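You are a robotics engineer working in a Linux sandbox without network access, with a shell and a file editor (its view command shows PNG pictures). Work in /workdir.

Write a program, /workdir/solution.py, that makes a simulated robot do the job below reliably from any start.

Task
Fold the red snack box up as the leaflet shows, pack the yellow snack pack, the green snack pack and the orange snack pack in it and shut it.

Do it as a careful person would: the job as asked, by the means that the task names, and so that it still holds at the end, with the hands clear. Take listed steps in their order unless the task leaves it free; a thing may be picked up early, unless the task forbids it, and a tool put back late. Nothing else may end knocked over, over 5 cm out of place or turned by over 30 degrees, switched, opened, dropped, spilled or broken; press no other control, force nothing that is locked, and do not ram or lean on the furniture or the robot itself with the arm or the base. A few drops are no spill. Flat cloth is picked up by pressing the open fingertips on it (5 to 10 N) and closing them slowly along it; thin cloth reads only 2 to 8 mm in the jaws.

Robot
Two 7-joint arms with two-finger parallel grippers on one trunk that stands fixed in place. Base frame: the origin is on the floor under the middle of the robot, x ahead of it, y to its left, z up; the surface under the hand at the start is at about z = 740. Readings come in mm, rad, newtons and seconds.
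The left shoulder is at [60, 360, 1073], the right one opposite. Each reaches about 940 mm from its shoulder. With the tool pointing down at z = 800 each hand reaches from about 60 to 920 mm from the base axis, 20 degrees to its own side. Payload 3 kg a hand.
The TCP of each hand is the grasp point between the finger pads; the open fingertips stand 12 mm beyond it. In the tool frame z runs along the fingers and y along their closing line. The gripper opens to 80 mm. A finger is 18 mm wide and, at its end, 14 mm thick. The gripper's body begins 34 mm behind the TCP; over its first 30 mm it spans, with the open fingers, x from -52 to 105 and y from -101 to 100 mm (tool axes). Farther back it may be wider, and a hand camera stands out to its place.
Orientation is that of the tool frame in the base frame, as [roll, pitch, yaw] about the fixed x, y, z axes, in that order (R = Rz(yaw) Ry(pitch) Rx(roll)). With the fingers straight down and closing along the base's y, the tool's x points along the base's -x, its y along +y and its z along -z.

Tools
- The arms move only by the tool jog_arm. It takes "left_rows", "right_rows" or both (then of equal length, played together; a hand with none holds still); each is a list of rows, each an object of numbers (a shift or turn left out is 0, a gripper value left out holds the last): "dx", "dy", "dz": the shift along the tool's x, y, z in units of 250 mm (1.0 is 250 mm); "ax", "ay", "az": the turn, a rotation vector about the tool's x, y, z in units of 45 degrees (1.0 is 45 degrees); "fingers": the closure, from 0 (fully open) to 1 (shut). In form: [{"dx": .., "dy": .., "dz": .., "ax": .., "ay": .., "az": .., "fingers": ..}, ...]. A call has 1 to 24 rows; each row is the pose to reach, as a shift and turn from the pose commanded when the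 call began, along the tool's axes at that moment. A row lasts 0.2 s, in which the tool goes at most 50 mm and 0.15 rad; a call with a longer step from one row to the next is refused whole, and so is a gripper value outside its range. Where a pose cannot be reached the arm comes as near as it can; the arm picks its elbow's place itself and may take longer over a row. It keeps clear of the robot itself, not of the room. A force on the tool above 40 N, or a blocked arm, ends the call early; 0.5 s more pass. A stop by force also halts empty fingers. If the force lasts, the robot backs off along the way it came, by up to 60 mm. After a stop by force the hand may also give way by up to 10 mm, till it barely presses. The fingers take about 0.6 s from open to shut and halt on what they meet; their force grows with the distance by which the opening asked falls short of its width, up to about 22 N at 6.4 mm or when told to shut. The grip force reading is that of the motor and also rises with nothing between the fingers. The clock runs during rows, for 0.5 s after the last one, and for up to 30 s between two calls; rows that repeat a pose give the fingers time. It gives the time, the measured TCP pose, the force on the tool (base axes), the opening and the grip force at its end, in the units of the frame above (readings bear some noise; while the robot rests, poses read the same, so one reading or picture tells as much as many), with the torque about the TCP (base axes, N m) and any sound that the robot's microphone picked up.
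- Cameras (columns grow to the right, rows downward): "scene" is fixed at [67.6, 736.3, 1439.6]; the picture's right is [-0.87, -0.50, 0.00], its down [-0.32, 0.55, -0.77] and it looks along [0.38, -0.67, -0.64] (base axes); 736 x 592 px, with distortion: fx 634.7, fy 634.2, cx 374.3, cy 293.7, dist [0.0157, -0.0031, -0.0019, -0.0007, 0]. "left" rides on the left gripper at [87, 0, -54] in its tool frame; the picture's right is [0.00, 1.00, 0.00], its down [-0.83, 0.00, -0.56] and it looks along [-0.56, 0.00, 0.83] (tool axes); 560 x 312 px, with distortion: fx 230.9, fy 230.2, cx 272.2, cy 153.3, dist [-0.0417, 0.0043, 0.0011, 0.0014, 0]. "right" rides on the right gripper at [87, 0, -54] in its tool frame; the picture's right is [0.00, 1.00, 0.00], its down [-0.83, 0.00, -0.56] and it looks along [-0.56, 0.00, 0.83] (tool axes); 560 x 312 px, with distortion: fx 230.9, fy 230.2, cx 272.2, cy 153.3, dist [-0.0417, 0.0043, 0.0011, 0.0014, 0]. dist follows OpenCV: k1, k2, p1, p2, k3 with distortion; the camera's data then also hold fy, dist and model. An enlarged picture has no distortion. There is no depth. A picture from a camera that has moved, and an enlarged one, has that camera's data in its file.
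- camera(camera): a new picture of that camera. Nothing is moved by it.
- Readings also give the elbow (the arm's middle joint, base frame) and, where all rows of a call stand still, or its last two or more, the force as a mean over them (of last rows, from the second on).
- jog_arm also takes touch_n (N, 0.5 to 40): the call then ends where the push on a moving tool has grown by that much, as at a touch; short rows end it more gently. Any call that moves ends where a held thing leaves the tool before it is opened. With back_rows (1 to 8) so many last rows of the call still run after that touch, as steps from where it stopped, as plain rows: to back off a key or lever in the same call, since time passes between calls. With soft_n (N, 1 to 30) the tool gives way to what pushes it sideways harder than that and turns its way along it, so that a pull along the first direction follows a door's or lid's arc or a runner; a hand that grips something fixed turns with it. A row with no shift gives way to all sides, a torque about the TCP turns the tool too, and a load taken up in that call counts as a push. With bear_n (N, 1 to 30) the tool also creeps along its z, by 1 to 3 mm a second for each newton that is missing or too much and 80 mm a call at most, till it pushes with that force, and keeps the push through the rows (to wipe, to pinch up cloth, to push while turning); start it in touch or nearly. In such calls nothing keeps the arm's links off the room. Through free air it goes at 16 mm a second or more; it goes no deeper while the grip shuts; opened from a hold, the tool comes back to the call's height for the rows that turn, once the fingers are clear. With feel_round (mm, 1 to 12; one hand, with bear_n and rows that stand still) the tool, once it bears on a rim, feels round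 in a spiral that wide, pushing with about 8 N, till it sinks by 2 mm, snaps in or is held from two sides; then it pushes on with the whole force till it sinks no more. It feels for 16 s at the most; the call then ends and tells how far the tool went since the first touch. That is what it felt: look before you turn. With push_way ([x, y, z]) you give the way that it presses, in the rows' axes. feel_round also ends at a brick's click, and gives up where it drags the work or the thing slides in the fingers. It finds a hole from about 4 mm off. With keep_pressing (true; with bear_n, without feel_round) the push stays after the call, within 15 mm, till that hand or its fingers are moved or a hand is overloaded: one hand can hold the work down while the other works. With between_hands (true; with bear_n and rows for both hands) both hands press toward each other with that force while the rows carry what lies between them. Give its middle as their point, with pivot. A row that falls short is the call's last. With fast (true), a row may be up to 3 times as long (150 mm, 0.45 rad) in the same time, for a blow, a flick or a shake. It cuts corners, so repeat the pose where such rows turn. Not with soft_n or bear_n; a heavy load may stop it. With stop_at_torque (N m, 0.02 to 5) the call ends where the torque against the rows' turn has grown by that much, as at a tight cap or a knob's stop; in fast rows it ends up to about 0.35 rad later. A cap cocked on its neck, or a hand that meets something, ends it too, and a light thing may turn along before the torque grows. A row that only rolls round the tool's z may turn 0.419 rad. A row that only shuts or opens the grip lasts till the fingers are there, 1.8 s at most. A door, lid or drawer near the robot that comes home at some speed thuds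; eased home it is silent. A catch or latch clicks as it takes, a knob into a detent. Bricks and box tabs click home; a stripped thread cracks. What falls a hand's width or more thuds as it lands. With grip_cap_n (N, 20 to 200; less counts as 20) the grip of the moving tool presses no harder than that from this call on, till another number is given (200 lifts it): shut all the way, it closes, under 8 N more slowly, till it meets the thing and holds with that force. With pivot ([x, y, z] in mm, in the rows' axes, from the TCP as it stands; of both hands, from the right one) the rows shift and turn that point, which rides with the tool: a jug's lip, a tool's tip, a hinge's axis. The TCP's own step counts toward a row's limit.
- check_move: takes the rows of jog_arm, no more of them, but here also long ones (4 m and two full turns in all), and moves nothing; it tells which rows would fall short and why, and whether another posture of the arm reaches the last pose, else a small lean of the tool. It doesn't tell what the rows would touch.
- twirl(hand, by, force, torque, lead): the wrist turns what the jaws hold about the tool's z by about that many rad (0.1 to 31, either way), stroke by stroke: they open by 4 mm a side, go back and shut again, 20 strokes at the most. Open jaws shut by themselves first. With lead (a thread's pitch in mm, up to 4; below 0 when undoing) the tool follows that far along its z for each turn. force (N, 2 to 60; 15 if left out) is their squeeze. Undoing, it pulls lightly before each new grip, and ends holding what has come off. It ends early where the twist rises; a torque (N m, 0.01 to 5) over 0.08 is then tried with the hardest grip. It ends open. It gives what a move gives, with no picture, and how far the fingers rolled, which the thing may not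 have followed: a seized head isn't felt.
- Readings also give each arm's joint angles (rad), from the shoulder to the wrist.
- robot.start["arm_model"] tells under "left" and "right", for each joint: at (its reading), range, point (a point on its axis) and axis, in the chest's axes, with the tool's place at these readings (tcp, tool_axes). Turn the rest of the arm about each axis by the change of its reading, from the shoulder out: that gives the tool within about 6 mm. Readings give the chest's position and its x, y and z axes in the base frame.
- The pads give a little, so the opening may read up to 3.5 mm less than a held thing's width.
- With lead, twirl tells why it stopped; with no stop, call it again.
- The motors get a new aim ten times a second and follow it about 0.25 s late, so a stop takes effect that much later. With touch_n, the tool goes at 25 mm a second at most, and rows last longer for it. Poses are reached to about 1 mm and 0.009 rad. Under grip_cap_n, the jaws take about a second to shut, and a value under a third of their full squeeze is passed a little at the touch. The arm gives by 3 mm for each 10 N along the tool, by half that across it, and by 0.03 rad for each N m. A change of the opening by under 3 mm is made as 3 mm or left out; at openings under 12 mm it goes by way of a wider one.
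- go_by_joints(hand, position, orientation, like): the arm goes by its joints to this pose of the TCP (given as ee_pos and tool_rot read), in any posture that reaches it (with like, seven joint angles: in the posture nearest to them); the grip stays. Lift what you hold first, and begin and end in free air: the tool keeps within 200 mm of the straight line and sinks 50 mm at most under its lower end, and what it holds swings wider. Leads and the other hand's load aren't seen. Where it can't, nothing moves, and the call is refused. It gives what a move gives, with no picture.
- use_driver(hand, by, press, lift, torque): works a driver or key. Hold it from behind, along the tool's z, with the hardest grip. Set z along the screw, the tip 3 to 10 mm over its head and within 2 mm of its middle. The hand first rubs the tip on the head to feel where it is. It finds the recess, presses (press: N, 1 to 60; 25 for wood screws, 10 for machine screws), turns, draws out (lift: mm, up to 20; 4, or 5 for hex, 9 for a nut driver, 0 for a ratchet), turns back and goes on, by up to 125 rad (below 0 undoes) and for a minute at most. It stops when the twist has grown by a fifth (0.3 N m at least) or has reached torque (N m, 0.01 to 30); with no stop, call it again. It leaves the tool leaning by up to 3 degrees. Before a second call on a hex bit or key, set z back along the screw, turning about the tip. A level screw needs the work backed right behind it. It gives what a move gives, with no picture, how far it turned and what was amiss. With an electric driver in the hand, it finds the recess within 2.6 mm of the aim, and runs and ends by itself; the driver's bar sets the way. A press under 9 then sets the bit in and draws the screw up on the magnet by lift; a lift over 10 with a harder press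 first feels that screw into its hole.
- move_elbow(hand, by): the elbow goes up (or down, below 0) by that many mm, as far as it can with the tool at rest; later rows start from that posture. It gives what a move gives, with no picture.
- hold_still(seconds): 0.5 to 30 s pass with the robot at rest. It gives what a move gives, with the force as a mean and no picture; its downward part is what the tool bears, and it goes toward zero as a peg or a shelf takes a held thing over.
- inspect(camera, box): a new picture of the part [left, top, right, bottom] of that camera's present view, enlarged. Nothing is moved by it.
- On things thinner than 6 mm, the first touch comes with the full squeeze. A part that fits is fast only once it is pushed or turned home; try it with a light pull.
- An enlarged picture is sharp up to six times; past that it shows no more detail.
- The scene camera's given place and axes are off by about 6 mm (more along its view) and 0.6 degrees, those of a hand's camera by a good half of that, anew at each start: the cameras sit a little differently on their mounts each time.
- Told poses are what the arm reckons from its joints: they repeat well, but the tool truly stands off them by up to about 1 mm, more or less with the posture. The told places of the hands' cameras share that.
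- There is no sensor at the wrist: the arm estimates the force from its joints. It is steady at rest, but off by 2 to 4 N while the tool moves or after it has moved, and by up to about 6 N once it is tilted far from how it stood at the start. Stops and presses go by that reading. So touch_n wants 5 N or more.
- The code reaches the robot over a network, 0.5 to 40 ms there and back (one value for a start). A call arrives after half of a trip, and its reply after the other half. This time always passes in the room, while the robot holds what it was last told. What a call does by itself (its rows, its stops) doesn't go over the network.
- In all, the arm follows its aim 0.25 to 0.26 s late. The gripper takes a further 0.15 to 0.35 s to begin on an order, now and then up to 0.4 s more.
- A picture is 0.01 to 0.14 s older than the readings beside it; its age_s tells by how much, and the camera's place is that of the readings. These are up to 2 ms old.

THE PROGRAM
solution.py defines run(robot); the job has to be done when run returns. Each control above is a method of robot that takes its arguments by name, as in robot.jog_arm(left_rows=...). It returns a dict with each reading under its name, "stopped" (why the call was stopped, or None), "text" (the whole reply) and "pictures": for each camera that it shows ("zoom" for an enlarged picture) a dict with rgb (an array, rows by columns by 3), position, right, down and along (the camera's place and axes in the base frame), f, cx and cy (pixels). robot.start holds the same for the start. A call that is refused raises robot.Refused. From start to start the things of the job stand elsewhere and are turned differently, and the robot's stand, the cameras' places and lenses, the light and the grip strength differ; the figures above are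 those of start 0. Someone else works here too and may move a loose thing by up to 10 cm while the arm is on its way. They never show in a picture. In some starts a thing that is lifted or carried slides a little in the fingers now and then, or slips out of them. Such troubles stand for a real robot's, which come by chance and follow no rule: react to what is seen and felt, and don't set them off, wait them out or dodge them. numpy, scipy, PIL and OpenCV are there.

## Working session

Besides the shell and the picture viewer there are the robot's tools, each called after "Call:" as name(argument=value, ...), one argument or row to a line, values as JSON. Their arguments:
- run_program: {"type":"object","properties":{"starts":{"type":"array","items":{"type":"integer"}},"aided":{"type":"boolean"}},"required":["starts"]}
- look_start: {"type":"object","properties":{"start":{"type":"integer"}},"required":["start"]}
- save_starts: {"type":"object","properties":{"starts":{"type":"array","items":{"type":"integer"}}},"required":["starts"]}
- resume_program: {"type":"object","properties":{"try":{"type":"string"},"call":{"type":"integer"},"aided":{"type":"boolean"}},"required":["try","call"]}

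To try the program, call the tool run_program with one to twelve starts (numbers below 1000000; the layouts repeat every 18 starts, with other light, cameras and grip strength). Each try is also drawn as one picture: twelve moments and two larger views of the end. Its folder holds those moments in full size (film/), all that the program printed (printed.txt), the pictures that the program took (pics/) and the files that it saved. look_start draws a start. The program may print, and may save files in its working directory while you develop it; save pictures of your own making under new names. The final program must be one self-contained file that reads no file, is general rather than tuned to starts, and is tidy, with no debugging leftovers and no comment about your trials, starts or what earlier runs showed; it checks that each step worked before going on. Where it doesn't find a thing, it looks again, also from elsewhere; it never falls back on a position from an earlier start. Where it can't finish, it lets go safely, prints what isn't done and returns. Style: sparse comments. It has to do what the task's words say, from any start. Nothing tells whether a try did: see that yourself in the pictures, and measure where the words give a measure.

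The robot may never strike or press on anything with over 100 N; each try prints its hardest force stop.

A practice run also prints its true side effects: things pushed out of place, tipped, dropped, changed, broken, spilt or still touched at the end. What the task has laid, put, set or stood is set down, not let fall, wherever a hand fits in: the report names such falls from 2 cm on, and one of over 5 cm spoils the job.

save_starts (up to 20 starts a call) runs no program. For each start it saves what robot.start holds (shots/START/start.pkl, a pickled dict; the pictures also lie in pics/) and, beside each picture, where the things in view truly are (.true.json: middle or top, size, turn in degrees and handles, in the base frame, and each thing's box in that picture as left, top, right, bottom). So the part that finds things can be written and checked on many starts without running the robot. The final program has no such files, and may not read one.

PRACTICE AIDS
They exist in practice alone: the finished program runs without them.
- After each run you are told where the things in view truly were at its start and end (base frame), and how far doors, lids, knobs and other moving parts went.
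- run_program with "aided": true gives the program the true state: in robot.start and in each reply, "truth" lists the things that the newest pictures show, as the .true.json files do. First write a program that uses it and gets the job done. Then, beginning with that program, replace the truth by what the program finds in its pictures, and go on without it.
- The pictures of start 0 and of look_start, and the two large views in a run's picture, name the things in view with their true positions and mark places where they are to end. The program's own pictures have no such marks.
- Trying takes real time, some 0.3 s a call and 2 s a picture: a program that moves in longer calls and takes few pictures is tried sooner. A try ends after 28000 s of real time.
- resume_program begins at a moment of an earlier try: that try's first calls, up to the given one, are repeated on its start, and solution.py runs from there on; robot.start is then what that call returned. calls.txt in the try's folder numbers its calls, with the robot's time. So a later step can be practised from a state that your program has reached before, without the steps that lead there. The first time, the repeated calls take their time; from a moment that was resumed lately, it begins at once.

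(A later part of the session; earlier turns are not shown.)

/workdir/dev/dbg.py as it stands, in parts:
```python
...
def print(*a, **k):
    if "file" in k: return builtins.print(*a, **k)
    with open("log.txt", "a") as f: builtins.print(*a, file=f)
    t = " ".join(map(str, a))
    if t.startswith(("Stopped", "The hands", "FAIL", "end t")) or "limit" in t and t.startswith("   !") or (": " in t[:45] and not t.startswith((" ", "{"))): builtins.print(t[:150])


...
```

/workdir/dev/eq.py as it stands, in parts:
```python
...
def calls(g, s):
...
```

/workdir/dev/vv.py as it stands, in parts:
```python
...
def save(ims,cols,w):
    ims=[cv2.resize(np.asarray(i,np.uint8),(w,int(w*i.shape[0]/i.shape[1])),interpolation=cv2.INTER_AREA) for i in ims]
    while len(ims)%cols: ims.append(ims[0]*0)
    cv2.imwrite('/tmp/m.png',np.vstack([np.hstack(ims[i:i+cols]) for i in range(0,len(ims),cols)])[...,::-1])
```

Call:
run_program(
  starts=[120,121,122,123,124,125],
)

```text
start 120: the program ran to its end; ended at 952 s after 444 calls; force stops 0; side effects: none; picture: runs/085_start120/film.png
truly, at the start (base frame, mm): red snack box middle [445.0, 113.0, 753.0], turned 0.0 degrees; yellow snack pack middle [591.0, -181.0, 762.0], turned -33.0 degrees; red snack box inside top [445.0, 115.0, 755.0], turned 0.0 degrees; green snack pack middle [465.0, -183.0, 762.0], turned -86.0 degrees; orange snack pack middle [345.0, -207.0, 762.0], turned 96.0 degrees; red snack box right side middle [556.0, 114.0, 753.0], turned to 0.0 degrees (shut 90.0, open 0.0); red snack box right back ear middle [556.0, 229.0, 753.0], turned to 0.0 degrees (shut 90.0, open 0.0); red snack box back wall middle [445.0, 230.0, 753.0], turned to -0.0 degrees (shut 90.0,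 open 0.0); order box board middle [445.0, 120.0, 746.0], turned -90.0 degrees; red snack box right front ear middle [556.0, -4.0, 753.0], turned to -0.0 degrees (shut 90.0, open 0.0); red snack box right lid wing middle [546.0, 344.0, 753.0], turned to 0.0 degrees (shut 90.0, open 0.0); red snack box front wall middle [445.0, -3.0, 753.0], turned to -0.0 degrees (shut 90.0, open 0.0); red snack box lid middle [445.0, 341.0, 753.0], turned to 0.0 degrees (shut 90.0, open 0.0); red snack box left side middle [334.0, 113.0, 753.0], turned to 0.0 degrees (shut 90.0, open 0.0); red snack box left back ear middle [334.0, 229.0, 753.0], turned to 0.0 degrees (shut 90.0, open 0.0); red snack box wall top middle [445.0, -31.0, 753.0], turned to -0.0 degrees (shut 90.0, open 0.0)
truly, at the end (base frame, mm): red snack box wall top middle [453.0, -170.0, 803.0], turned to 86.3 degrees (shut 90.0, open 0.0); red snack box lid flap middle [453.0, -162.0, 789.0], turned to 88.6 degrees (shut 90.0, open 0.0); red snack box front wall middle [453.0, -174.0, 778.0], turned to 89.4 degrees (shut 90.0, open 0.0); red snack box inner wall middle [453.0, -167.0, 779.0], turned to 92.9 degrees (shut 90.0, open 0.0); red snack box lid middle [454.0, -75.0, 806.0], turned to 90.7 degrees (shut 90.0, open 0.0); red snack box left lid wing middle [372.0, -78.0, 787.0], turned to 91.5 degrees (shut 90.0, open 0.0); red snack box left side middle [368.0, -81.0, 778.0], turned to 91.4 degrees (shut 90.0, open 0.0); red snack box right lid wing middle [534.0, -79.0, 787.0], turned to 94.7 degrees (shut 90.0, open 0.0); red snack box right side middle [540.0, -83.0, 778.0], turned to 90.6 degrees (shut 90.0, open 0.0); red snack box back wall middle [455.0, 11.0, 778.0], turned to 87.3 degrees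 (shut 90.0, open 0.0)
truly, parts that move: red snack box right side turns from 90 (shut) to 0 (open) degrees: 0 at the start, 0 to 155.2 on the way, 90.6 at the end; red snack box right back ear turns from 90 (shut) to 0 (open) degrees: 0 at the start, -60.4 to 153.2 on the way, 89.5 at the end; red snack box back wall turns from 90 (shut) to 0 (open) degrees: -0 at the start, -1 to 90.5 on the way, 87.3 at the end; red snack box right front ear turns from 90 (shut) to 0 (open) degrees: -0 at the start, -52.9 to 153.6 on the way, 89.6 at the end; red snack box right lid wing turns from 90 (shut) to 0 (open) degrees: 0 at the start, 0 to 163 on the way, 94.7 at the end; red snack box front wall turns from 90 (shut) to 0 (open) degrees: -0 at the start, -0 to 90.5 on the way, 89.4 at the end; red snack box lid turns from 90 (shut) to 0 (open) degrees: 0 at the start, -1.4 to 91.9 on the way, 90.7 at the end; red snack box left side turns from 90 (shut) to 0 (open) degrees: 0 at the start, 0 to 158.5 on the way, 91.4 at the end

start 121: the program ran to its end; ended at 984 s after 476 calls; force stops 1, the hardest at 40 N; side effects: none; picture: runs/085_start121/film.png
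truly, at the start (base frame, mm): red snack box middle [494.0, 160.0, 753.0], turned 0.0 degrees; yellow snack pack middle [626.0, -181.0, 762.0], turned 88.0 degrees; red snack box inside top [494.0, 162.0, 755.0], turned 0.0 degrees; green snack pack middle [449.0, -105.0, 762.0], turned 129.0 degrees; orange snack pack middle [335.0, -67.0, 762.0], turned -98.0 degrees; red snack box back wall middle [494.0, 276.0, 753.0], turned to -0.0 degrees (shut 90.0, open 0.0); red snack box left back ear middle [383.0, 276.0, 753.0], turned to 0.0 degrees (shut 90.0, open 0.0); order box board middle [494.0, 167.0, 746.0], turned -90.0 degrees; red snack box lid middle [494.0, 387.0, 753.0], turned to 0.0 degrees (shut 90.0, open 0.0); red snack box left side middle [383.0, 160.0, 753.0], turned to 0.0 degrees (shut 90.0, open 0.0); red snack box right back ear middle [605.0, 275.0, 753.0], turned to 0.0 degrees (shut 90.0, open 0.0); red snack box left lid wing middle [393.0, 390.0, 753.0], turned to 0.0 degrees (shut 90.0, open 0.0); red snack box right side middle [605.0, 160.0, 753.0], turned to 0.0 degrees (shut 90.0, open 0.0); red snack box right lid wing middle [595.0, 390.0, 753.0], turned to 0.0 degrees (shut 90.0, open 0.0); red snack box front wall middle [494.0, 44.0, 753.0], turned to -0.0 degrees (shut 90.0, open 0.0); red snack box inner wall middle [493.0, -12.0, 753.0], turned to 0.0 degrees (shut 90.0, open 0.0)
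truly, at the end (base frame, mm): red snack box inside top [430.0, -77.0, 755.0], turned 0.0 degrees; red snack box wall top middle [429.0, -167.0, 803.0], turned to 85.6 degrees (shut 90.0, open 0.0); red snack box front wall middle [429.0, -170.0, 778.0], turned to 89.4 degrees (shut 90.0, open 0.0); red snack box inner wall middle [429.0, -163.0, 779.0], turned to 93.5 degrees (shut 90.0, open 0.0); red snack box lid middle [430.0, -72.0, 799.0], turned to 94.2 degrees (shut 90.0, open 0.0); red snack box right side middle [516.0, -79.0, 778.0], turned to 90.4 degrees (shut 90.0, open 0.0); red snack box left side middle [344.0, -78.0, 778.0], turned to 91.4 degrees (shut 90.0, open 0.0); red snack box left lid wing middle [348.0, -74.0, 780.0], turned to 90.8 degrees (shut 90.0, open 0.0); order box board middle [494.0, 167.0, 746.0], turned -90.0 degrees; red snack box back wall middle [430.0, 14.0, 778.0], turned to 88.0 degrees (shut 90.0, open 0.0)
truly, parts that move: red snack box back wall turns from 90 (shut) to 0 (open) degrees: -0 at the start, -0.8 to 90.5 on the way, 88 at the end; red snack box left back ear turns from 90 (shut) to 0 (open) degrees: 0 at the start, -70.3 to 154.2 on the way, 89.5 at the end; red snack box lid turns from 90 (shut) to 0 (open) degrees: 0 at the start, -1.4 to 94.2 on the way, 94.2 at the end; red snack box left side turns from 90 (shut) to 0 (open) degrees: 0 at the start, 0 to 158.4 on the way, 91.4 at the end; red snack box right back ear turns from 90 (shut) to 0 (open) degrees: 0 at the start, -59.2 to 153.2 on the way, 89.5 at the end; red snack box left lid wing turns from 90 (shut) to 0 (open) degrees: 0 at the start, 0 to 160.1 on the way, 90.8 at the end; red snack box right side turns from 90 (shut) to 0 (open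) degrees: 0 at the start, 0 to 154.9 on the way, 90.4 at the end; red snack box right lid wing turns from 90 (shut) to 0 (open) degrees: 0 at the start, 0 to 163.3 on the way, 94.5 at the end

start 122: the program ran to its end; ended at 981 s after 469 calls; force stops 0; side effects: none; picture: runs/085_start122/film.png
truly, at the start (base frame, mm): red snack box middle [445.0, 163.0, 753.0], turned 0.0 degrees; yellow snack pack middle [536.0, -147.0, 762.0], turned 79.0 degrees; red snack box inside top [445.0, 165.0, 755.0], turned 0.0 degrees; green snack pack middle [458.0, -106.0, 762.0], turned -82.0 degrees; orange snack pack middle [310.0, -93.0, 762.0], turned 71.0 degrees; red snack box back wall middle [445.0, 280.0, 753.0], turned to -0.0 degrees (shut 90.0, open 0.0); order box board middle [445.0, 170.0, 746.0], turned -90.0 degrees; red snack box right back ear middle [556.0, 279.0, 753.0], turned to 0.0 degrees (shut 90.0, open 0.0); red snack box right side middle [556.0, 163.0, 753.0], turned to 0.0 degrees (shut 90.0, open 0.0); red snack box left back ear middle [334.0, 279.0, 753.0], turned to 0.0 degrees (shut 90.0, open 0.0); red snack box left side middle [334.0, 163.0, 753.0], turned to 0.0 degrees (shut 90.0, open 0.0); red snack box lid middle [445.0, 391.0, 753.0], turned to 0.0 degrees (shut 90.0, open 0.0); red snack box right lid wing middle [546.0, 394.0, 753.0], turned to 0.0 degrees (shut 90.0, open 0.0); red snack box left lid wing middle [344.0, 394.0, 753.0], turned to 0.0 degrees (shut 90.0, open 0.0); red snack box front wall middle [445.0, 47.0, 753.0], turned to -0.0 degrees (shut 90.0, open 0.0); red snack box right front ear middle [556.0, 46.0, 753.0], turned to -0.0 degrees (shut 90.0, open 0.0)
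truly, at the end (base frame, mm): red snack box inside top [453.0, -79.0, 755.0], turned 0.0 degrees; red snack box wall top middle [453.0, -169.0, 803.0], turned to 85.9 degrees (shut 90.0, open 0.0); red snack box front wall middle [453.0, -172.0, 778.0], turned to 89.4 degrees (shut 90.0, open 0.0); red snack box inner wall middle [453.0, -165.0, 779.0], turned to 93.2 degrees (shut 90.0, open 0.0); red snack box lid flap middle [453.0, -161.0, 782.0], turned to 86.9 degrees (shut 90.0, open 0.0); red snack box lid middle [453.0, -73.0, 802.0], turned to 92.8 degrees (shut 90.0, open 0.0); red snack box left lid wing middle [371.0, -76.0, 783.0], turned to 91.5 degrees (shut 90.0, open 0.0); red snack box left side middle [367.0, -80.0, 778.0], turned to 91.4 degrees (shut 90.0, open 0.0); red snack box right lid wing middle [533.0, -77.0, 783.0], turned to 95.6 degrees (shut 90.0, open 0.0); red snack box right side middle [539.0, -81.0, 778.0], turned to 90.6 degrees (shut 90.0, open 0.0); order box board middle [445.0, 170.0, 746.0], turned -90.0 degrees; red snack box back wall middle [453.0, 12.0, 778.0], turned to 87.5 degrees (shut 90.0, open 0.0)
truly, parts that move: red snack box back wall turns from 90 (shut) to 0 (open) degrees: -0 at the start, -0.6 to 90.5 on the way, 87.5 at the end; red snack box right back ear turns from 90 (shut) to 0 (open) degrees: 0 at the start, -60.4 to 152.7 on the way, 89.5 at the end; red snack box right side turns from 90 (shut) to 0 (open) degrees: 0 at the start, 0 to 155.2 on the way, 90.6 at the end; red snack box left back ear turns from 90 (shut) to 0 (open) degrees: 0 at the start, -71.9 to 153.2 on the way, 89.5 at the end; red snack box left side turns from 90 (shut) to 0 (open) degrees: 0 at the start, 0 to 158.8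 on the way, 91.4 at the end; red snack box lid turns from 90 (shut) to 0 (open) degrees: 0 at the start, -3.2 to 92.9 on the way, 92.8 at the end; red snack box right lid wing turns from 90 (shut) to 0 (open) degrees: 0 at the start, 0 to 165 on the way, 95.6 at the end; red snack box left lid wing turns from 90 (shut) to 0 (open) degrees: 0 at the start, 0 to 160.1 on the way, 91.5 at the end

start 123: the program ran to its end; ended at 1013 s after 473 calls; force stops 1, the hardest at 68 N; side effects: none; picture: runs/085_start123/film.png
truly, at the start (base frame, mm): red snack box middle [445.0, 213.0, 753.0], turned 0.0 degrees; yellow snack pack middle [603.0, -126.0, 762.0], turned -65.0 degrees; red snack box inside top [445.0, 215.0, 755.0], turned 0.0 degrees; green snack pack middle [458.0, -53.0, 762.0], turned 3.0 degrees; orange snack pack middle [361.0, -113.0, 762.0], turned -90.0 degrees; red snack box right side middle [556.0, 214.0, 753.0], turned to 0.0 degrees (shut 90.0, open 0.0); order box board middle [445.0, 220.0, 746.0], turned -90.0 degrees; red snack box back wall middle [445.0, 330.0, 753.0], turned to -0.0 degrees (shut 90.0, open 0.0); red snack box right back ear middle [556.0, 329.0, 753.0], turned to 0.0 degrees (shut 90.0, open 0.0); red snack box front wall middle [445.0, 97.0, 753.0], turned to -0.0 degrees (shut 90.0, open 0.0); red snack box right front ear middle [556.0, 96.0, 753.0], turned to -0.0 degrees (shut 90.0, open 0.0); red snack box left side middle [334.0, 213.0, 753.0], turned to 0.0 degrees (shut 90.0, open 0.0); red snack box wall top middle [445.0, 69.0, 753.0], turned to -0.0 degrees (shut 90.0, open 0.0); red snack box left back ear middle [334.0, 329.0, 753.0], turned to 0.0 degrees (shut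 90.0, open 0.0); red snack box inner wall middle [445.0, 42.0, 753.0], turned to 0.0 degrees (shut 90.0, open 0.0); order box leaflet middle [789.0, 185.0, 873.0], turned -82.0 degrees
truly, at the end (base frame, mm): red snack box inside top [453.0, -42.0, 755.0], turned -1.0 degrees; red snack box wall top middle [452.0, -132.0, 803.0], turned to 85.5 degrees (shut 90.0, open 0.0); red snack box front wall middle [452.0, -135.0, 778.0], turned to 89.4 degrees (shut 90.0, open 0.0); red snack box inner wall middle [452.0, -128.0, 779.0], turned to 93.7 degrees (shut 90.0, open 0.0); red snack box lid flap middle [452.0, -124.0, 780.0], turned to 86.3 degrees (shut 90.0, open 0.0); red snack box lid middle [453.0, -36.0, 801.0], turned to 93.4 degrees (shut 90.0, open 0.0); order box board middle [445.0, 220.0, 746.0], turned -90.0 degrees; red snack box left side middle [367.0, -43.0, 778.0], turned to 91.5 degrees (shut 90.0, open 0.0); red snack box left lid wing middle [372.0, -39.0, 782.0], turned to 91.4 degrees (shut 90.0, open 0.0); red snack box right side middle [540.0, -44.0, 778.0], turned to 90.3 degrees (shut 90.0, open 0.0)
truly, parts that move: red snack box right side turns from 90 (shut) to 0 (open) degrees: 0 at the start, 0 to 155.2 on the way, 90.3 at the end; red snack box back wall turns from 90 (shut) to 0 (open) degrees: -0 at the start, -0.9 to 90.5 on the way, 87.5 at the end; red snack box right back ear turns from 90 (shut) to 0 (open) degrees: 0 at the start, -60.4 to 153.6 on the way, 89.5 at the end; red snack box front wall turns from 90 (shut) to 0 (open) degrees: -0 at the start, -1.4 to 90.8 on the way, 89.4 at the end; red snack box right front ear turns from 90 (shut) to 0 (open) degrees: -0 at the start, -52.7 to 153.7 on the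 way, 89.6 at the end; red snack box left side turns from 90 (shut) to 0 (open) degrees: 0 at the start, 0 to 158.8 on the way, 91.5 at the end; red snack box wall top turns from 90 (shut) to 0 (open) degrees: -0 at the start, -0.1 to 98.6 on the way, 85.5 at the end; red snack box left back ear turns from 90 (shut) to 0 (open) degrees: 0 at the start, -71.8 to 153.3 on the way, 89.5 at the end
pack the green pack: stopped in row 9 (right hand): the held thing left the tool; the commanded pose is now the measured one

start 124: the program ran to its end; ended at 939 s after 452 calls; force stops 0; side effects: none; picture: runs/085_start124/film.png
truly, at the start (base frame, mm): red snack box middle [445.0, 113.0, 753.0], turned 0.0 degrees; yellow snack pack middle [574.0, -183.0, 762.0], turned -148.0 degrees; red snack box inside top [445.0, 115.0, 755.0], turned 0.0 degrees; green snack pack middle [445.0, -180.0, 762.0], turned -92.0 degrees; orange snack pack middle [353.0, -150.0, 762.0], turned -53.0 degrees; red snack box right back ear middle [556.0, 229.0, 753.0], turned to 0.0 degrees (shut 90.0, open 0.0); red snack box right side middle [556.0, 113.0, 753.0], turned to 0.0 degrees (shut 90.0, open 0.0); order box leaflet middle [762.0, 82.0, 873.0], turned -87.0 degrees; red snack box back wall middle [445.0, 230.0, 753.0], turned to -0.0 degrees (shut 90.0, open 0.0); order box board middle [445.0, 120.0, 746.0], turned -90.0 degrees; red snack box right lid wing middle [546.0, 344.0, 753.0], turned to 0.0 degrees (shut 90.0, open 0.0); red snack box right front ear middle [556.0, -4.0, 753.0], turned to -0.0 degrees (shut 90.0, open 0.0); red snack box lid middle [445.0, 341.0, 753.0], turned to 0.0 degrees (shut 90.0, open 0.0); red snack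 box front wall middle [445.0, -3.0, 753.0], turned to -0.0 degrees (shut 90.0, open 0.0); red snack box wall top middle [445.0, -31.0, 753.0], turned to -0.0 degrees (shut 90.0, open 0.0); red snack box left back ear middle [334.0, 229.0, 753.0], turned to 0.0 degrees (shut 90.0, open 0.0)
truly, at the end (base frame, mm): red snack box inside top [450.0, -80.0, 755.0], turned 0.0 degrees; red snack box wall top middle [450.0, -170.0, 803.0], turned to 84.2 degrees (shut 90.0, open 0.0); red snack box front wall middle [450.0, -173.0, 778.0], turned to 89.4 degrees (shut 90.0, open 0.0); red snack box inner wall middle [450.0, -166.0, 779.0], turned to 94.9 degrees (shut 90.0, open 0.0); red snack box lid flap middle [450.0, -162.0, 776.0], turned to 86.5 degrees (shut 90.0, open 0.0); red snack box lid middle [450.0, -75.0, 799.0], turned to 93.5 degrees (shut 90.0, open 0.0); red snack box left side middle [364.0, -82.0, 778.0], turned to 91.5 degrees (shut 90.0, open 0.0); red snack box left lid wing middle [368.0, -78.0, 780.0], turned to 91.7 degrees (shut 90.0, open 0.0); red snack box right side middle [536.0, -81.0, 778.0], turned to 90.4 degrees (shut 90.0, open 0.0); red snack box back wall middle [449.0, 11.0, 778.0], turned to 88.7 degrees (shut 90.0, open 0.0)
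truly, parts that move: red snack box right back ear turns from 90 (shut) to 0 (open) degrees: 0 at the start, -59.9 to 152.5 on the way, 89.5 at the end; red snack box right side turns from 90 (shut) to 0 (open) degrees: 0 at the start, 0 to 155.1 on the way, 90.4 at the end; red snack box back wall turns from 90 (shut) to 0 (open) degrees: -0 at the start, -0.3 to 90.5 on the way, 88.7 at the end; red snack box right lid wing turns from 90 (shut) to 0 (open) degrees: 0 at the start, 0 to 164 on the way, 95 at the end; red snack box right front ear turns from 90 (shut) to 0 (open) degrees: -0 at the start, -52.3 to 153.6 on the way, 89.6 at the end; red snack box lid turns from 90 (shut) to 0 (open) degrees: 0 at the start, -3.3 to 93.5 on the way, 93.5 at the end; red snack box front wall turns from 90 (shut) to 0 (open) degrees: -0 at the start, -0 to 90.5 on the way, 89.4 at the end; red snack box wall top turns from 90 (shut) to 0 (open) degrees: -0 at the start, -0.1 to 98.7 on the way, 84.2 at the end

start 125: the program ran to its end; ended at 1034 s after 484 calls; force stops 0; side effects: none; picture: runs/085_start125/film.png
truly, at the start (base frame, mm): red snack box middle [512.0, 243.0, 753.0], turned -2.0 degrees; yellow snack pack middle [623.0, -132.0, 762.0], turned -87.0 degrees; red snack box inside top [512.0, 244.0, 755.0], turned -2.0 degrees; green snack pack middle [554.0, -160.0, 762.0], turned 80.0 degrees; orange snack pack middle [459.0, -28.0, 762.0], turned -144.0 degrees; red snack box back wall middle [516.0, 359.0, 753.0], turned to -0.0 degrees (shut 90.0, open 0.0); red snack box inner wall middle [506.0, 71.0, 753.0], turned to 0.0 degrees (shut 90.0, open 0.0); red snack box left back ear middle [406.0, 362.0, 753.0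], turned to 0.0 degrees (shut 90.0, open 0.0); red snack box left side middle [401.0, 246.0, 753.0], turned to 0.0 degrees (shut 90.0, open 0.0); red snack box wall top middle [507.0, 98.0, 753.0], turned to -0.0 degrees (shut 90.0, open 0.0); red snack box lid middle [520.0, 470.0, 753.0], turned to -0.0 degrees (shut 90.0, open 0.0); red snack box right back ear middle [627.0, 354.0, 753.0], turned to 0.0 degrees (shut 90.0, open 0.0); red snack box left lid wing middle [419.0, 476.0, 753.0], turned to 0.0 degrees (shut 90.0, open 0.0); red snack box front wall middle [508.0, 126.0, 753.0], turned to -0.0 degrees (shut 90.0, open 0.0); red snack box right side middle [623.0, 239.0, 753.0], turned to 0.0 degrees (shut 90.0, open 0.0); red snack box right front ear middle [619.0, 121.0, 753.0], turned to -0.0 degrees (shut 90.0, open 0.0)
truly, at the end (base frame, mm): red snack box inside top [471.0, -78.0, 755.0], turned -1.0 degrees; red snack box wall top middle [470.0, -168.0, 803.0], turned to 84.9 degrees (shut 90.0, open 0.0); red snack box front wall middle [470.0, -171.0, 778.0], turned to 89.4 degrees (shut 90.0, open 0.0); red snack box inner wall middle [470.0, -164.0, 779.0], turned to 94.2 degrees (shut 90.0, open 0.0); red snack box lid flap middle [470.0, -160.0, 779.0], turned to 86.2 degrees (shut 90.0, open 0.0); red snack box lid middle [471.0, -73.0, 801.0], turned to 93.6 degrees (shut 90.0, open 0.0); red snack box left side middle [384.0, -79.0, 778.0], turned to 89.6 degrees (shut 90.0, open 0.0); red snack box left lid wing middle [389.0, -75.0, 782.0], turned to 91.6 degrees (shut 90.0, open 0.0); red snack box right lid wing middle [551.0, -76.0, 782.0], turned to 94.1 degrees (shut 90.0, open 0.0); red snack box right side middle [557.0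, -81.0, 778.0], turned to 89.6 degrees (shut 90.0, open 0.0); red snack box back wall middle [472.0, 13.0, 778.0], turned to 87.5 degrees (shut 90.0, open 0.0); order box board middle [540.0, 168.0, 746.0], turned -90.0 degrees
truly, parts that move: red snack box back wall turns from 90 (shut) to 0 (open) degrees: -0 at the start, -8.3 to 90.5 on the way, 87.5 at the end; red snack box inner wall turns from 90 (shut) to 0 (open) degrees: 0 at the start, -0.4 to 98.7 on the way, 94.2 at the end; red snack box left back ear turns from 90 (shut) to 0 (open) degrees: 0 at the start, -68.8 to 154.6 on the way, 89.4 at the end; red snack box left side turns from 90 (shut) to 0 (open) degrees: 0 at the start, 0 to 157.9 on the way, 89.6 at the end; red snack box wall top turns from 90 (shut) to 0 (open) degrees: -0 at the start, -0.1 to 98.4 on the way, 84.9 at the end; red snack box lid turns from 90 (shut) to 0 (open) degrees: -0 at the start, -13.4 to 93.9 on the way, 93.6 at the end; red snack box right back ear turns from 90 (shut) to 0 (open) degrees: 0 at the start, -60 to 153.7 on the way, 89.4 at the end; red snack box left lid wing turns from 90 (shut) to 0 (open) degrees: 0 at the start, 0 to 160.2 on the way, 91.6 at the end
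```

```bash
cd /workdir/runs; ls 085_start123; head -5 085_start123/calls.txt | cut -c1-200; grep -n -i -E "stop|limit" 085_start123/calls.txt | cut -c1-200 | head -40; cat 085_start125/printed.txt; ls 085_start125/pics | grep png | tr '\n' ' '; echo;  ls 085_start123/pics | grep png | tr '\n' ' '
```

```text
calls.txt
film
film.png
pics
printed.txt
solution.py
1 2.7 s go_by_joints
2 4.2 s go_by_joints
3 4.3 s camera
4 6.0 s go_by_joints
5 6.0 s camera
000_left.png 000_right.png 000_scene.png 003_left.png 006_left.png 013_left.png 016_left.png 018_left.png 021_left.png 025_right.png 027_right.png 030_right.png 032_right.png 036_left.png 046_left.png 056_left.png 086_left.png 114_left.png 148_left.png 173_left.png 175_left.png 211_left.png 251_left.png 266_left.png 270_right.png 272_right.png 274_right.png 276_right.png 288_left.png 307_left.png 323_left.png 326_right.png 340_right.png 342_right.png 344_right.png 354_right.png 356_right.png 357_right.png 359_right.png 368_right.png 370_right.png 384_right.png 393_right.png 395_right.png 408_right.png 417_right.png 427_left.png 451_left.png 474_left.png 498_left.png 538_left.png 
000_left.png 000_right.png 000_scene.png 003_left.png 006_left.png 013_left.png 015_left.png 018_left.png 020_left.png 024_right.png 027_right.png 029_right.png 032_right.png 036_left.png 046_left.png 077_left.png 105_left.png 151_left.png 176_left.png 218_left.png 233_left.png 237_right.png 247_left.png 267_left.png 283_left.png 286_right.png 300_right.png 309_right.png 311_right.png 322_right.png 324_right.png 326_right.png 328_right.png 346_right.png 360_right.png 368_right.png 370_right.png 372_right.png 386_right.png 395_right.png 405_left.png 428_left.png 452_left.png 476_left.png 487_left.png 528_left.png 
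```

View /workdir/runs/085_start125/film.png

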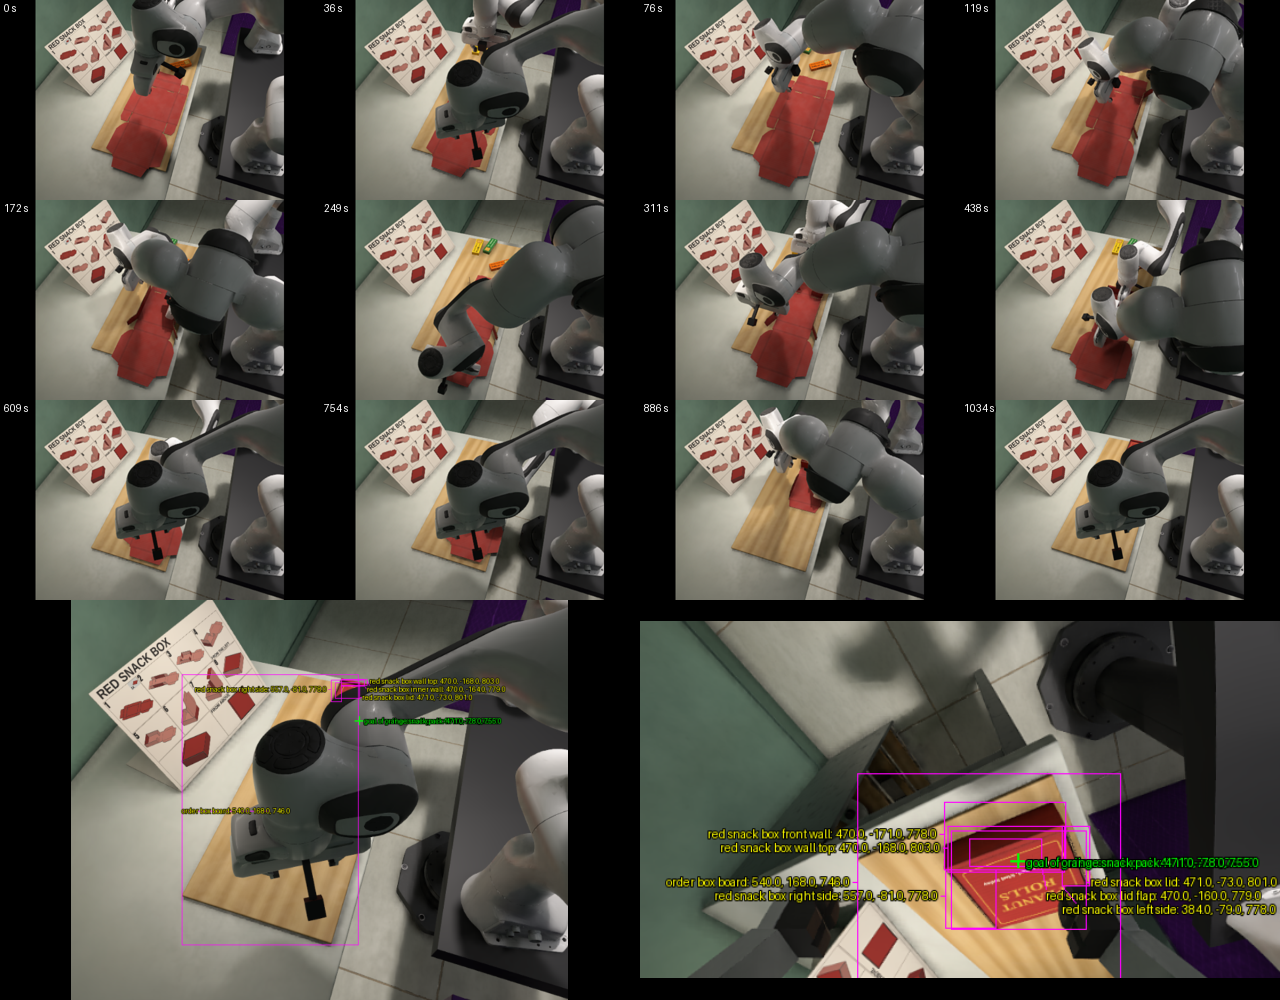

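```bash
cd /workdir/runs && cat > /tmp/mm.py <<'EOF'
import sys
from PIL import Image, ImageDraw
fs=sys.argv[2:]; c=int(sys.argv[1]); W,H=560,312
M=Image.new('RGB',(W*c,H*((len(fs)+c-1)//c)))
for i,f in enumerate(fs):
    im=Image.open(f).convert('RGB'); im.thumbnail((W,H)); ImageDraw.Draw(im).text((4,4),f,fill='cyan'); M.paste(im,((i%c)*W,(i//c)*H))
M.save('/tmp/m.png')
EOF
p=085_start125/pics; q=085_start123/pics; ls 085_start125/film; python3 /tmp/mm.py 3 $p/114_left.png $p/148_left.png $p/173_left.png $p/175_left.png $p/211_left.png $p/417_right.png $q/311_right.png $q/322_right.png $q/326_right.png $q/328_right.png $q/346_right.png $q/395_right.png; sed -n '114,148p' 085_start125/calls.txt | awk '{printf "%s:%s:%s ", $1,$2,substr($4,1,4)}'; echo; sed -n '311,346p' 085_start123/calls.txt | awk '{printf "%s:%s:%s ", $1,$2,substr($4,1,4)}'
```

```text
00_0s.png
01_36s.png
02_76s.png
03_119s.png
04_172s.png
05_249s.png
06_311s.png
07_438s.png
08_609s.png
09_754s.png
10_886s.png
11_1034s.png
114:246.6:go_b 115:248.6:jog_ 116:250.1:jog_ 117:254.0:go_b 118:254.0:came 119:258.4:go_b 120:259.8:jog_ 121:262.4:jog_ 122:263.9:jog_ 123:267.3:jog_ 124:269.0:jog_ 125:270.7:jog_ 126:276.0:jog_ 127:277.1:jog_ 128:278.1:jog_ 129:282.6:hold 130:284.5:jog_ 131:285.8:jog_ 132:286.9:jog_ 133:287.8:jog_ 134:288.9:jog_ 135:290.9:jog_ 136:294.1:go_b 137:296.0:jog_ 138:297.6:jog_ 139:301.4:go_b 140:301.5:came 141:304.1:go_b 142:304.1:came 143:308.3:go_b 144:311.1:go_b 145:312.4:jog_ 146:314.9:jog_ 147:316.4:jog_ 148:318.1:jog_ 
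311:658.3:jog_ 312:658.4:came 313:663.3:jog_ 314:665.3:jog_ 315:667.0:jog_ 316:668.0:jog_ 317:669.1:jog_ 318:671.7:go_b 319:673.7:jog_ 320:673.7:came 321:677.3:go_b 322:677.4:came 323:679.3:go_b 324:679.4:came 325:681.6:jog_ 326:684.5:jog_ 327:686.5:jog_ 328:688.0:jog_ 329:692.2:jog_ 330:697.5:jog_ 331:698.8:jog_ 332:700.1:jog_ 333:701.5:jog_ 334:702.8:jog_ 335:705.5:go_b 336:707.2:jog_ 337:707.2:came 338:711.9:jog_ 339:713.8:jog_ 340:715.4:jog_ 341:716.3:jog_ 342:717.5:jog_ 343:720.1:go_b 344:722.0:jog_ 345:722.1:came 346:726.9:jog_ 
```

View /tmp/m.png

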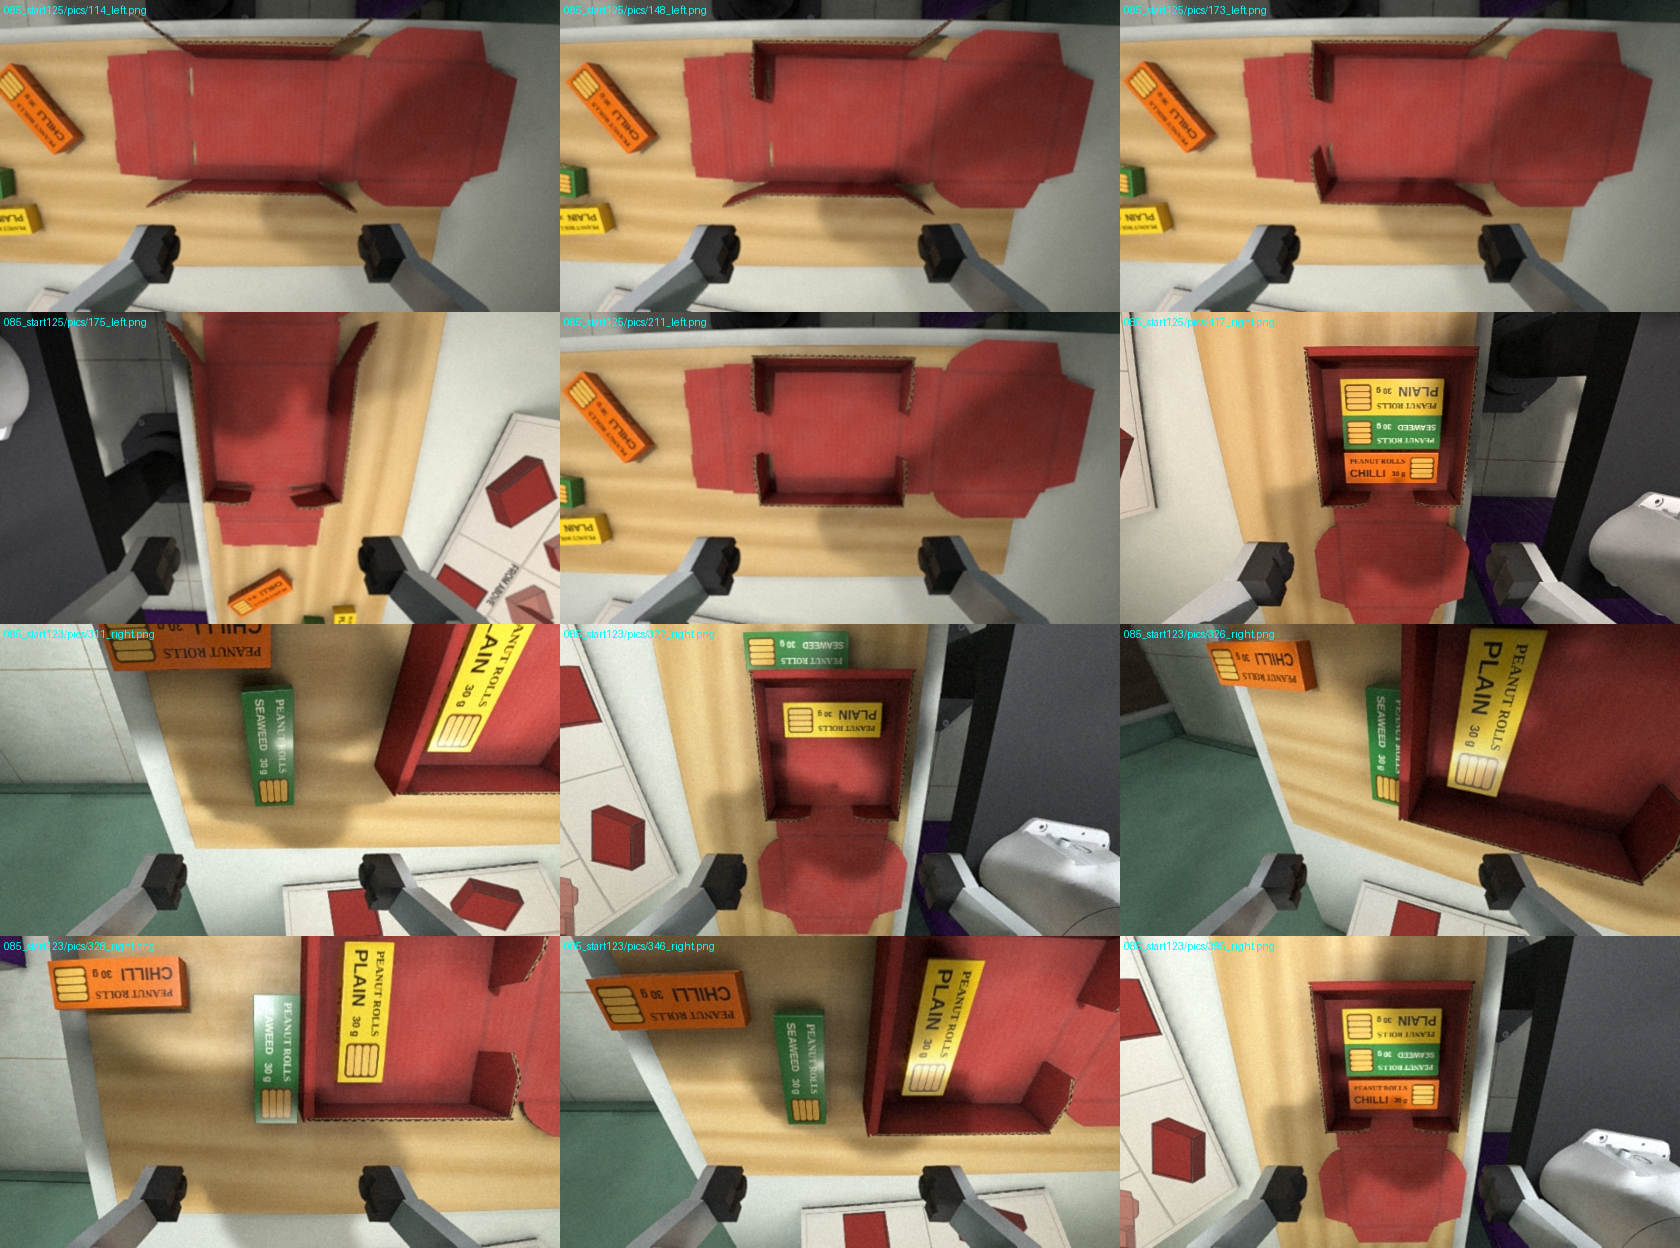

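```bash
cd /workdir/runs && cat > /tmp/seg.py <<'EOF'
import sys
for r in sys.argv[1:]:
    print(r); t0=0; line=''; 
    for l in open(r+'/calls.txt'):
        p=l.split()
        if not p[0].isdigit(): continue
        n,t,k=int(p[0]),float(p[1]),p[3]
        if k=='camera':
            if len(line.split())>4: print(' ',n,line)
            line=''
        else: line+=' %s%.1f'%({'go_by_joints':'J','hold_still':'H'}.get(k,''),t-t0)
        t0=t
EOF
python3 /tmp/seg.py 085_start123 083_start15
```

```text
085_start123
  11  2.2 2.6 1.2 1.3 J1.6
  37  1.9 2.8 1.6 2.9 1.2 1.3 J1.6
  59  J4.6 1.3 2.4 1.5 3.4 1.3 2.6 1.7 2.7 2.0 2.7 5.4 3.9 H3.5 3.3 1.1 2.1 J3.6 1.9 1.4 J4.5
  81  J3.8 J3.9 1.3 2.8 1.5 1.9 2.4 1.7 2.8 1.7 2.8 5.3 3.9 H3.6 3.3 1.1 1.7 J3.9 1.1 J4.2 1.7
  120  J4.8 1.4 1.8 1.5 3.3 1.8 1.9 5.4 1.1 H4.5 2.6 1.1 1.0 3.5 1.9 5.4 1.1 H4.6 2.5 1.1 1.7 4.2 1.9 5.3 1.2 H4.5 1.4 2.1 1.2 0.9 4.5 1.4 1.1 2.0 J2.6 2.5 1.6 J4.0
  142  J4.3 J1.8 1.3 2.6 1.6 1.7 2.0 5.3 1.6 H4.6 2.5 1.1 1.0 4.5 1.4 1.1 1.5 J1.5 1.6 J4.2 2.1
  180  J5.2 1.5 2.7 1.6 3.7 2.0 2.1 2.0 3.5 2.4 2.6 1.5 1.8 1.5 2.4 1.5 1.1 1.0 1.4 1.0 1.4 1.0 1.0 1.1 1.3 1.2 0.8 0.7 3.9 1.7 1.2 1.6 1.8 J3.2 1.5 1.1 J5.2
  194  J3.9 3.9 2.0 2.2 0.9 1.6 2.3 2.1 1.0 1.7 J1.8 1.7 J3.0
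  207  5.2 1.1 1.6 1.6 1.3 2.6 1.7 J3.1 J2.8
  225  J2.6 3.3 1.2 1.3 1.7 2.2 1.1 5.4 H1.5 3.6 0.9 1.1 1.4 2.1 1.7 J3.0 J2.6
  240  J2.2 3.5 1.2 1.7 1.5 3.5 H3.6 2.3 1.5 2.5 1.8 J2.9 J1.7 1.8
  256  1.9 2.9 2.0 1.5 4.5 5.4 0.9 2.4 1.3 1.4 J2.7 1.5
  264  4.2 1.9 2.8 0.9 1.2 J2.6 1.9
  276  1.9 3.0 1.9 2.0 2.4 1.6 1.3 1.1 J2.6
  299  J2.5 1.4 2.0 1.5 3.4 5.3 5.4 4.3 2.5 1.9 1.1 1.4 J1.9 1.1 J2.9 1.9
  312  2.1 3.1 2.0 1.3 3.3 5.3 1.2 1.5 1.3 1.4 J2.8 1.5
  320  4.9 2.0 1.7 1.0 1.1 J2.6 2.0
  337  2.2 2.9 2.0 1.5 4.2 5.3 1.3 1.3 1.4 1.3 J2.7 1.7
  345  4.7 1.9 1.6 0.9 1.2 J2.6 1.9
  355  4.8 1.1 1.6 3.1 1.4 2.1 1.3 J3.0 J3.3
  377  J4.7 1.4 2.3 1.5 4.1 1.4 2.5 1.7 2.8 2.5 2.7 5.4 3.9 H3.5 3.2 1.1 2.0 J3.5 1.8 1.3 J4.5
  399  J4.5 J3.9 1.4 2.7 1.6 1.7 2.4 1.7 2.7 1.8 2.5 5.4 3.9 H3.6 3.1 1.1 1.8 J3.8 1.1 J4.3 2.0
  422  2.2 J2.4 1.4 2.8 1.6 1.3 2.3 1.8 2.8 1.7 2.6 5.3 1.9 H2.6 3.1 1.4 1.7 J1.9 1.5 1.4 J1.5 2.0
  433  J3.6 2.5 1.2 1.5 1.8 1.3 2.3 1.4 J2.5 J3.2
  472  4.0 J1.8 J1.3 0.9 1.2 1.3 1.9 1.8 1.1 1.6 1.1 3.5 1.2 1.7 3.6 3.5 H3.5 3.0 1.3 2.2 3.9 1.1 4.5 2.6 2.5 2.0 1.5 2.8 2.1 1.9 1.8 2.5 1.6 1.9 1.3 1.4 J2.0 J2.0
083_start15
  11  2.1 2.7 1.1 1.4 J1.5
  41  2.0 2.9 1.5 2.9 0.7 0.0 1.2 1.1 1.1 1.1 J1.6
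  65  J4.6 1.3 2.4 1.5 4.0 1.4 2.5 1.7 2.7 1.9 2.8 5.3 3.9 H3.5 3.9 1.1 1.9 J3.6 1.8 1.3 J4.5
  87  J3.6 J3.8 1.4 2.7 1.5 1.8 2.6 1.8 2.7 1.7 2.7 5.4 3.9 H3.5 3.1 1.1 1.8 J3.8 1.1 J4.1 1.7
  125  J4.6 1.3 2.0 1.5 3.1 1.7 2.1 5.5 1.8 H4.5 2.5 1.3 0.9 3.6 1.9 5.3 1.6 H4.6 2.5 1.1 0.9 4.1 1.9 5.3 1.2 H4.5 2.5 1.1 1.1 4.5 1.3 1.1 1.9 J2.6 1.7 1.5 J4.0
  147  J4.1 J1.7 1.3 2.3 1.6 1.7 1.7 5.3 2.1 H4.5 2.7 1.1 0.9 4.6 1.3 1.1 1.5 J1.6 1.5 J3.1 1.9
  187  J5.3 1.7 2.5 1.5 3.0 2.0 2.4 1.7 3.5 2.5 3.4 1.5 1.5 1.3 1.0 0.9 1.4 1.4 1.4 1.0 1.7 1.1 1.7 1.1 0.7 0.7 3.1 0.7 1.2 2.5 0.7 1.7 1.1 1.5 1.9 J3.2 1.5 1.1 J4.8
  201  J3.4 3.7 2.6 2.1 0.9 1.5 2.8 2.1 1.1 1.7 J1.7 1.7 J3.0
  214  4.7 1.2 1.3 1.5 1.3 2.1 1.7 J3.1 J2.8
  232  J2.4 3.3 1.1 1.6 1.7 2.1 1.3 5.3 H1.5 3.5 0.9 1.1 1.4 2.5 1.7 J2.9 J2.6
  247  J1.7 3.4 1.1 1.5 1.6 3.5 H3.5 2.3 1.6 2.1 1.7 J2.9 J1.9 1.7
  263  1.6 3.7 1.9 1.5 4.5 5.3 1.3 1.3 1.3 1.3 J2.7 1.6
  276  5.8 1.1 1.9 2.7 1.0 1.1 J2.5 1.7
  284  4.1 1.9 1.3 0.9 1.1 J2.6 1.7
  299  1.7 2.9 1.9 2.0 3.5 5.4 1.4 1.5 1.3 1.3 J2.8 1.5
  307  3.9 1.9 1.8 0.9 1.1 J2.6 1.7
  322  1.8 2.9 1.9 1.5 4.1 5.3 1.3 1.8 1.4 1.3 J2.8 1.5
  330  4.1 1.9 1.5 1.0 1.1 J2.6 1.9
  340  3.9 1.1 1.7 3.1 1.5 2.4 1.3 J2.9 J3.2
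  362  J4.7 1.3 2.2 1.5 4.1 1.5 2.5 1.9 2.7 2.5 2.5 5.3 4.0 H3.5 3.1 1.1 2.0 J3.5 1.7 1.4 J4.4
  384  J4.2 J4.0 1.4 2.9 1.5 1.8 2.3 1.7 2.7 1.8 2.5 5.3 3.9 H3.6 3.1 1.1 1.7 J3.8 1.1 J4.8 1.7
  407  2.0 J2.2 1.5 2.7 1.6 1.3 2.2 1.8 2.7 1.7 2.5 5.4 1.9 H2.5 3.1 1.3 1.9 J1.9 1.5 1.3 J1.5 1.9
  418  J3.4 2.7 1.1 1.5 1.7 1.3 2.3 1.4 J2.5 J3.1
  457  4.4 J1.7 J2.0 0.9 1.2 1.5 1.9 1.7 1.1 1.5 1.2 3.5 1.1 1.5 3.6 3.5 H3.5 2.9 1.5 2.1 3.8 1.1 4.5 2.5 2.5 1.9 1.6 2.7 2.3 1.9 1.7 2.5 1.5 2.0 1.3 1.3 J1.9 J1.9
```

```bash
cd /workdir && cat > solution.py <<'EOF'
def run(robot):
    print([l for l in robot.start["text"].split("\n") if "stop" in l])
EOF
```

```text
(no output)
```

Call:
resume_program(
  try="085_start123",
  call=239,
)

```text
start 123: the program ran to its end; ended at 512 s after 0 calls; force stops 1, the hardest at 68 N; side effects: none; picture: runs/086_start123/film.png
truly, at the start (base frame, mm): red snack box middle [445.0, 213.0, 753.0], turned 0.0 degrees; yellow snack pack middle [603.0, -126.0, 762.0], turned -65.0 degrees; red snack box inside top [445.0, 215.0, 755.0], turned 0.0 degrees; green snack pack middle [458.0, -53.0, 762.0], turned 3.0 degrees; orange snack pack middle [361.0, -113.0, 762.0], turned -90.0 degrees; red snack box right side middle [556.0, 214.0, 753.0], turned to 0.0 degrees (shut 90.0, open 0.0); order box board middle [445.0, 220.0, 746.0], turned -90.0 degrees; red snack box back wall middle [445.0, 330.0, 753.0], turned to -0.0 degrees (shut 90.0, open 0.0); red snack box right back ear middle [556.0, 329.0, 753.0], turned to 0.0 degrees (shut 90.0, open 0.0); red snack box front wall middle [445.0, 97.0, 753.0], turned to -0.0 degrees (shut 90.0, open 0.0); red snack box right front ear middle [556.0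, 96.0, 753.0], turned to -0.0 degrees (shut 90.0, open 0.0); red snack box left side middle [334.0, 213.0, 753.0], turned to 0.0 degrees (shut 90.0, open 0.0); red snack box wall top middle [445.0, 69.0, 753.0], turned to -0.0 degrees (shut 90.0, open 0.0); red snack box left back ear middle [334.0, 329.0, 753.0], turned to 0.0 degrees (shut 90.0, open 0.0); red snack box inner wall middle [445.0, 42.0, 753.0], turned to 0.0 degrees (shut 90.0, open 0.0); order box leaflet middle [789.0, 185.0, 873.0], turned -82.0 degrees
truly, at the end (base frame, mm): red snack box middle [391.0, 151.0, 753.0], turned 0.0 degrees; yellow snack pack middle [603.0, -126.0, 762.0], turned -65.0 degrees; red snack box inside top [391.0, 153.0, 755.0], turned 0.0 degrees; green snack pack middle [458.0, -53.0, 762.0], turned 3.0 degrees; orange snack pack middle [361.0, -113.0, 762.0], turned -90.0 degrees; red snack box right back ear middle [450.0, 240.0, 778.0], turned to 89.2 degrees (shut 90.0, open 0.0); red snack box back wall middle [391.0, 268.0, 755.0], turned to 3.6 degrees (shut 90.0, open 0.0); red snack box left back ear middle [333.0, 240.0, 777.0], turned to 88.8 degrees (shut 90.0, open 0.0); red snack box lid middle [391.0, 379.0, 757.0], turned to -3.1 degrees (shut 90.0, open 0.0); red snack box right lid wing middle [493.0, 382.0, 757.0], turned to 0.2 degrees (shut 90.0, open 0.0); order box board middle [445.0, 220.0, 746.0], turned -90.0 degrees; red snack box right side middle [478.0, 151.0, 778.0], turned to 90.4 degrees (shut 90.0, open 0.0); red snack box left lid wing middle [290.0, 382.0, 757.0], turned to 0.1 degrees (shut 90.0, open 0.0); red snack box left side middle [306.0, 151.0, 778.0], turned to 91.5 degrees (shut 90.0, open 0.0); red snack box lid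 flap middle [392.0, 485.0, 758.0], turned to 1.4 degrees (shut 90.0, open 0.0); red snack box wall top middle [391.0, 63.0, 803.0], turned to 86.2 degrees (shut 90.0, open 0.0)
truly, parts that move: red snack box right side turns from 90 (shut) to 0 (open) degrees: 0 at the start, 0 to 155.2 on the way, 90.4 at the end; red snack box back wall turns from 90 (shut) to 0 (open) degrees: -0 at the start, -0.9 to 33.6 on the way, 3.6 at the end; red snack box right back ear turns from 90 (shut) to 0 (open) degrees: 0 at the start, -60.4 to 153.6 on the way, 89.2 at the end; red snack box front wall turns from 90 (shut) to 0 (open) degrees: -0 at the start, -1.4 to 90.8 on the way, 89.4 at the end; red snack box right front ear turns from 90 (shut) to 0 (open) degrees: -0 at the start, -52.7 to 153.7 on the way, 89.6 at the end; red snack box left side turns from 90 (shut) to 0 (open) degrees: 0 at the start, 0 to 158.8 on the way, 91.5 at the end; red snack box wall top turns from 90 (shut) to 0 (open) degrees: -0 at the start, -0.1 to 98.6 on the way, 86.2 at the end; red snack box left back ear turns from 90 (shut) to 0 (open) degrees: 0 at the start, -71.8 to 153.3 on the way, 88.8 at the end
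['stops so far: 1, the hardest at 68 N']
```

```bash
cd /workdir && cat > solution.py <<'EOF'
def run(robot):
    print(robot.start["text"][:1200])
EOF
sed -n '150,156p' runs/085_start123/calls.txt; grep -h "limit" runs/0[5-8]*/log.txt | sed 's/.*row [0-9]* (\(.*\) hand).*limit at \([0-9]*\).*/\1 \2/' | grep -E "^(left|right) [0-9]+$" | sort | uniq -c | sort -k3 -n | tr '\n' ';'
```

```text
150 337.0 s jog_arm
151 340.5 s jog_arm
152 342.9 s jog_arm
153 345.5 s jog_arm
154 347.0 s jog_arm
155 348.8 s jog_arm
156 350.3 s jog_arm
      7 right 40;     15 left 40;      2 left 45;
```

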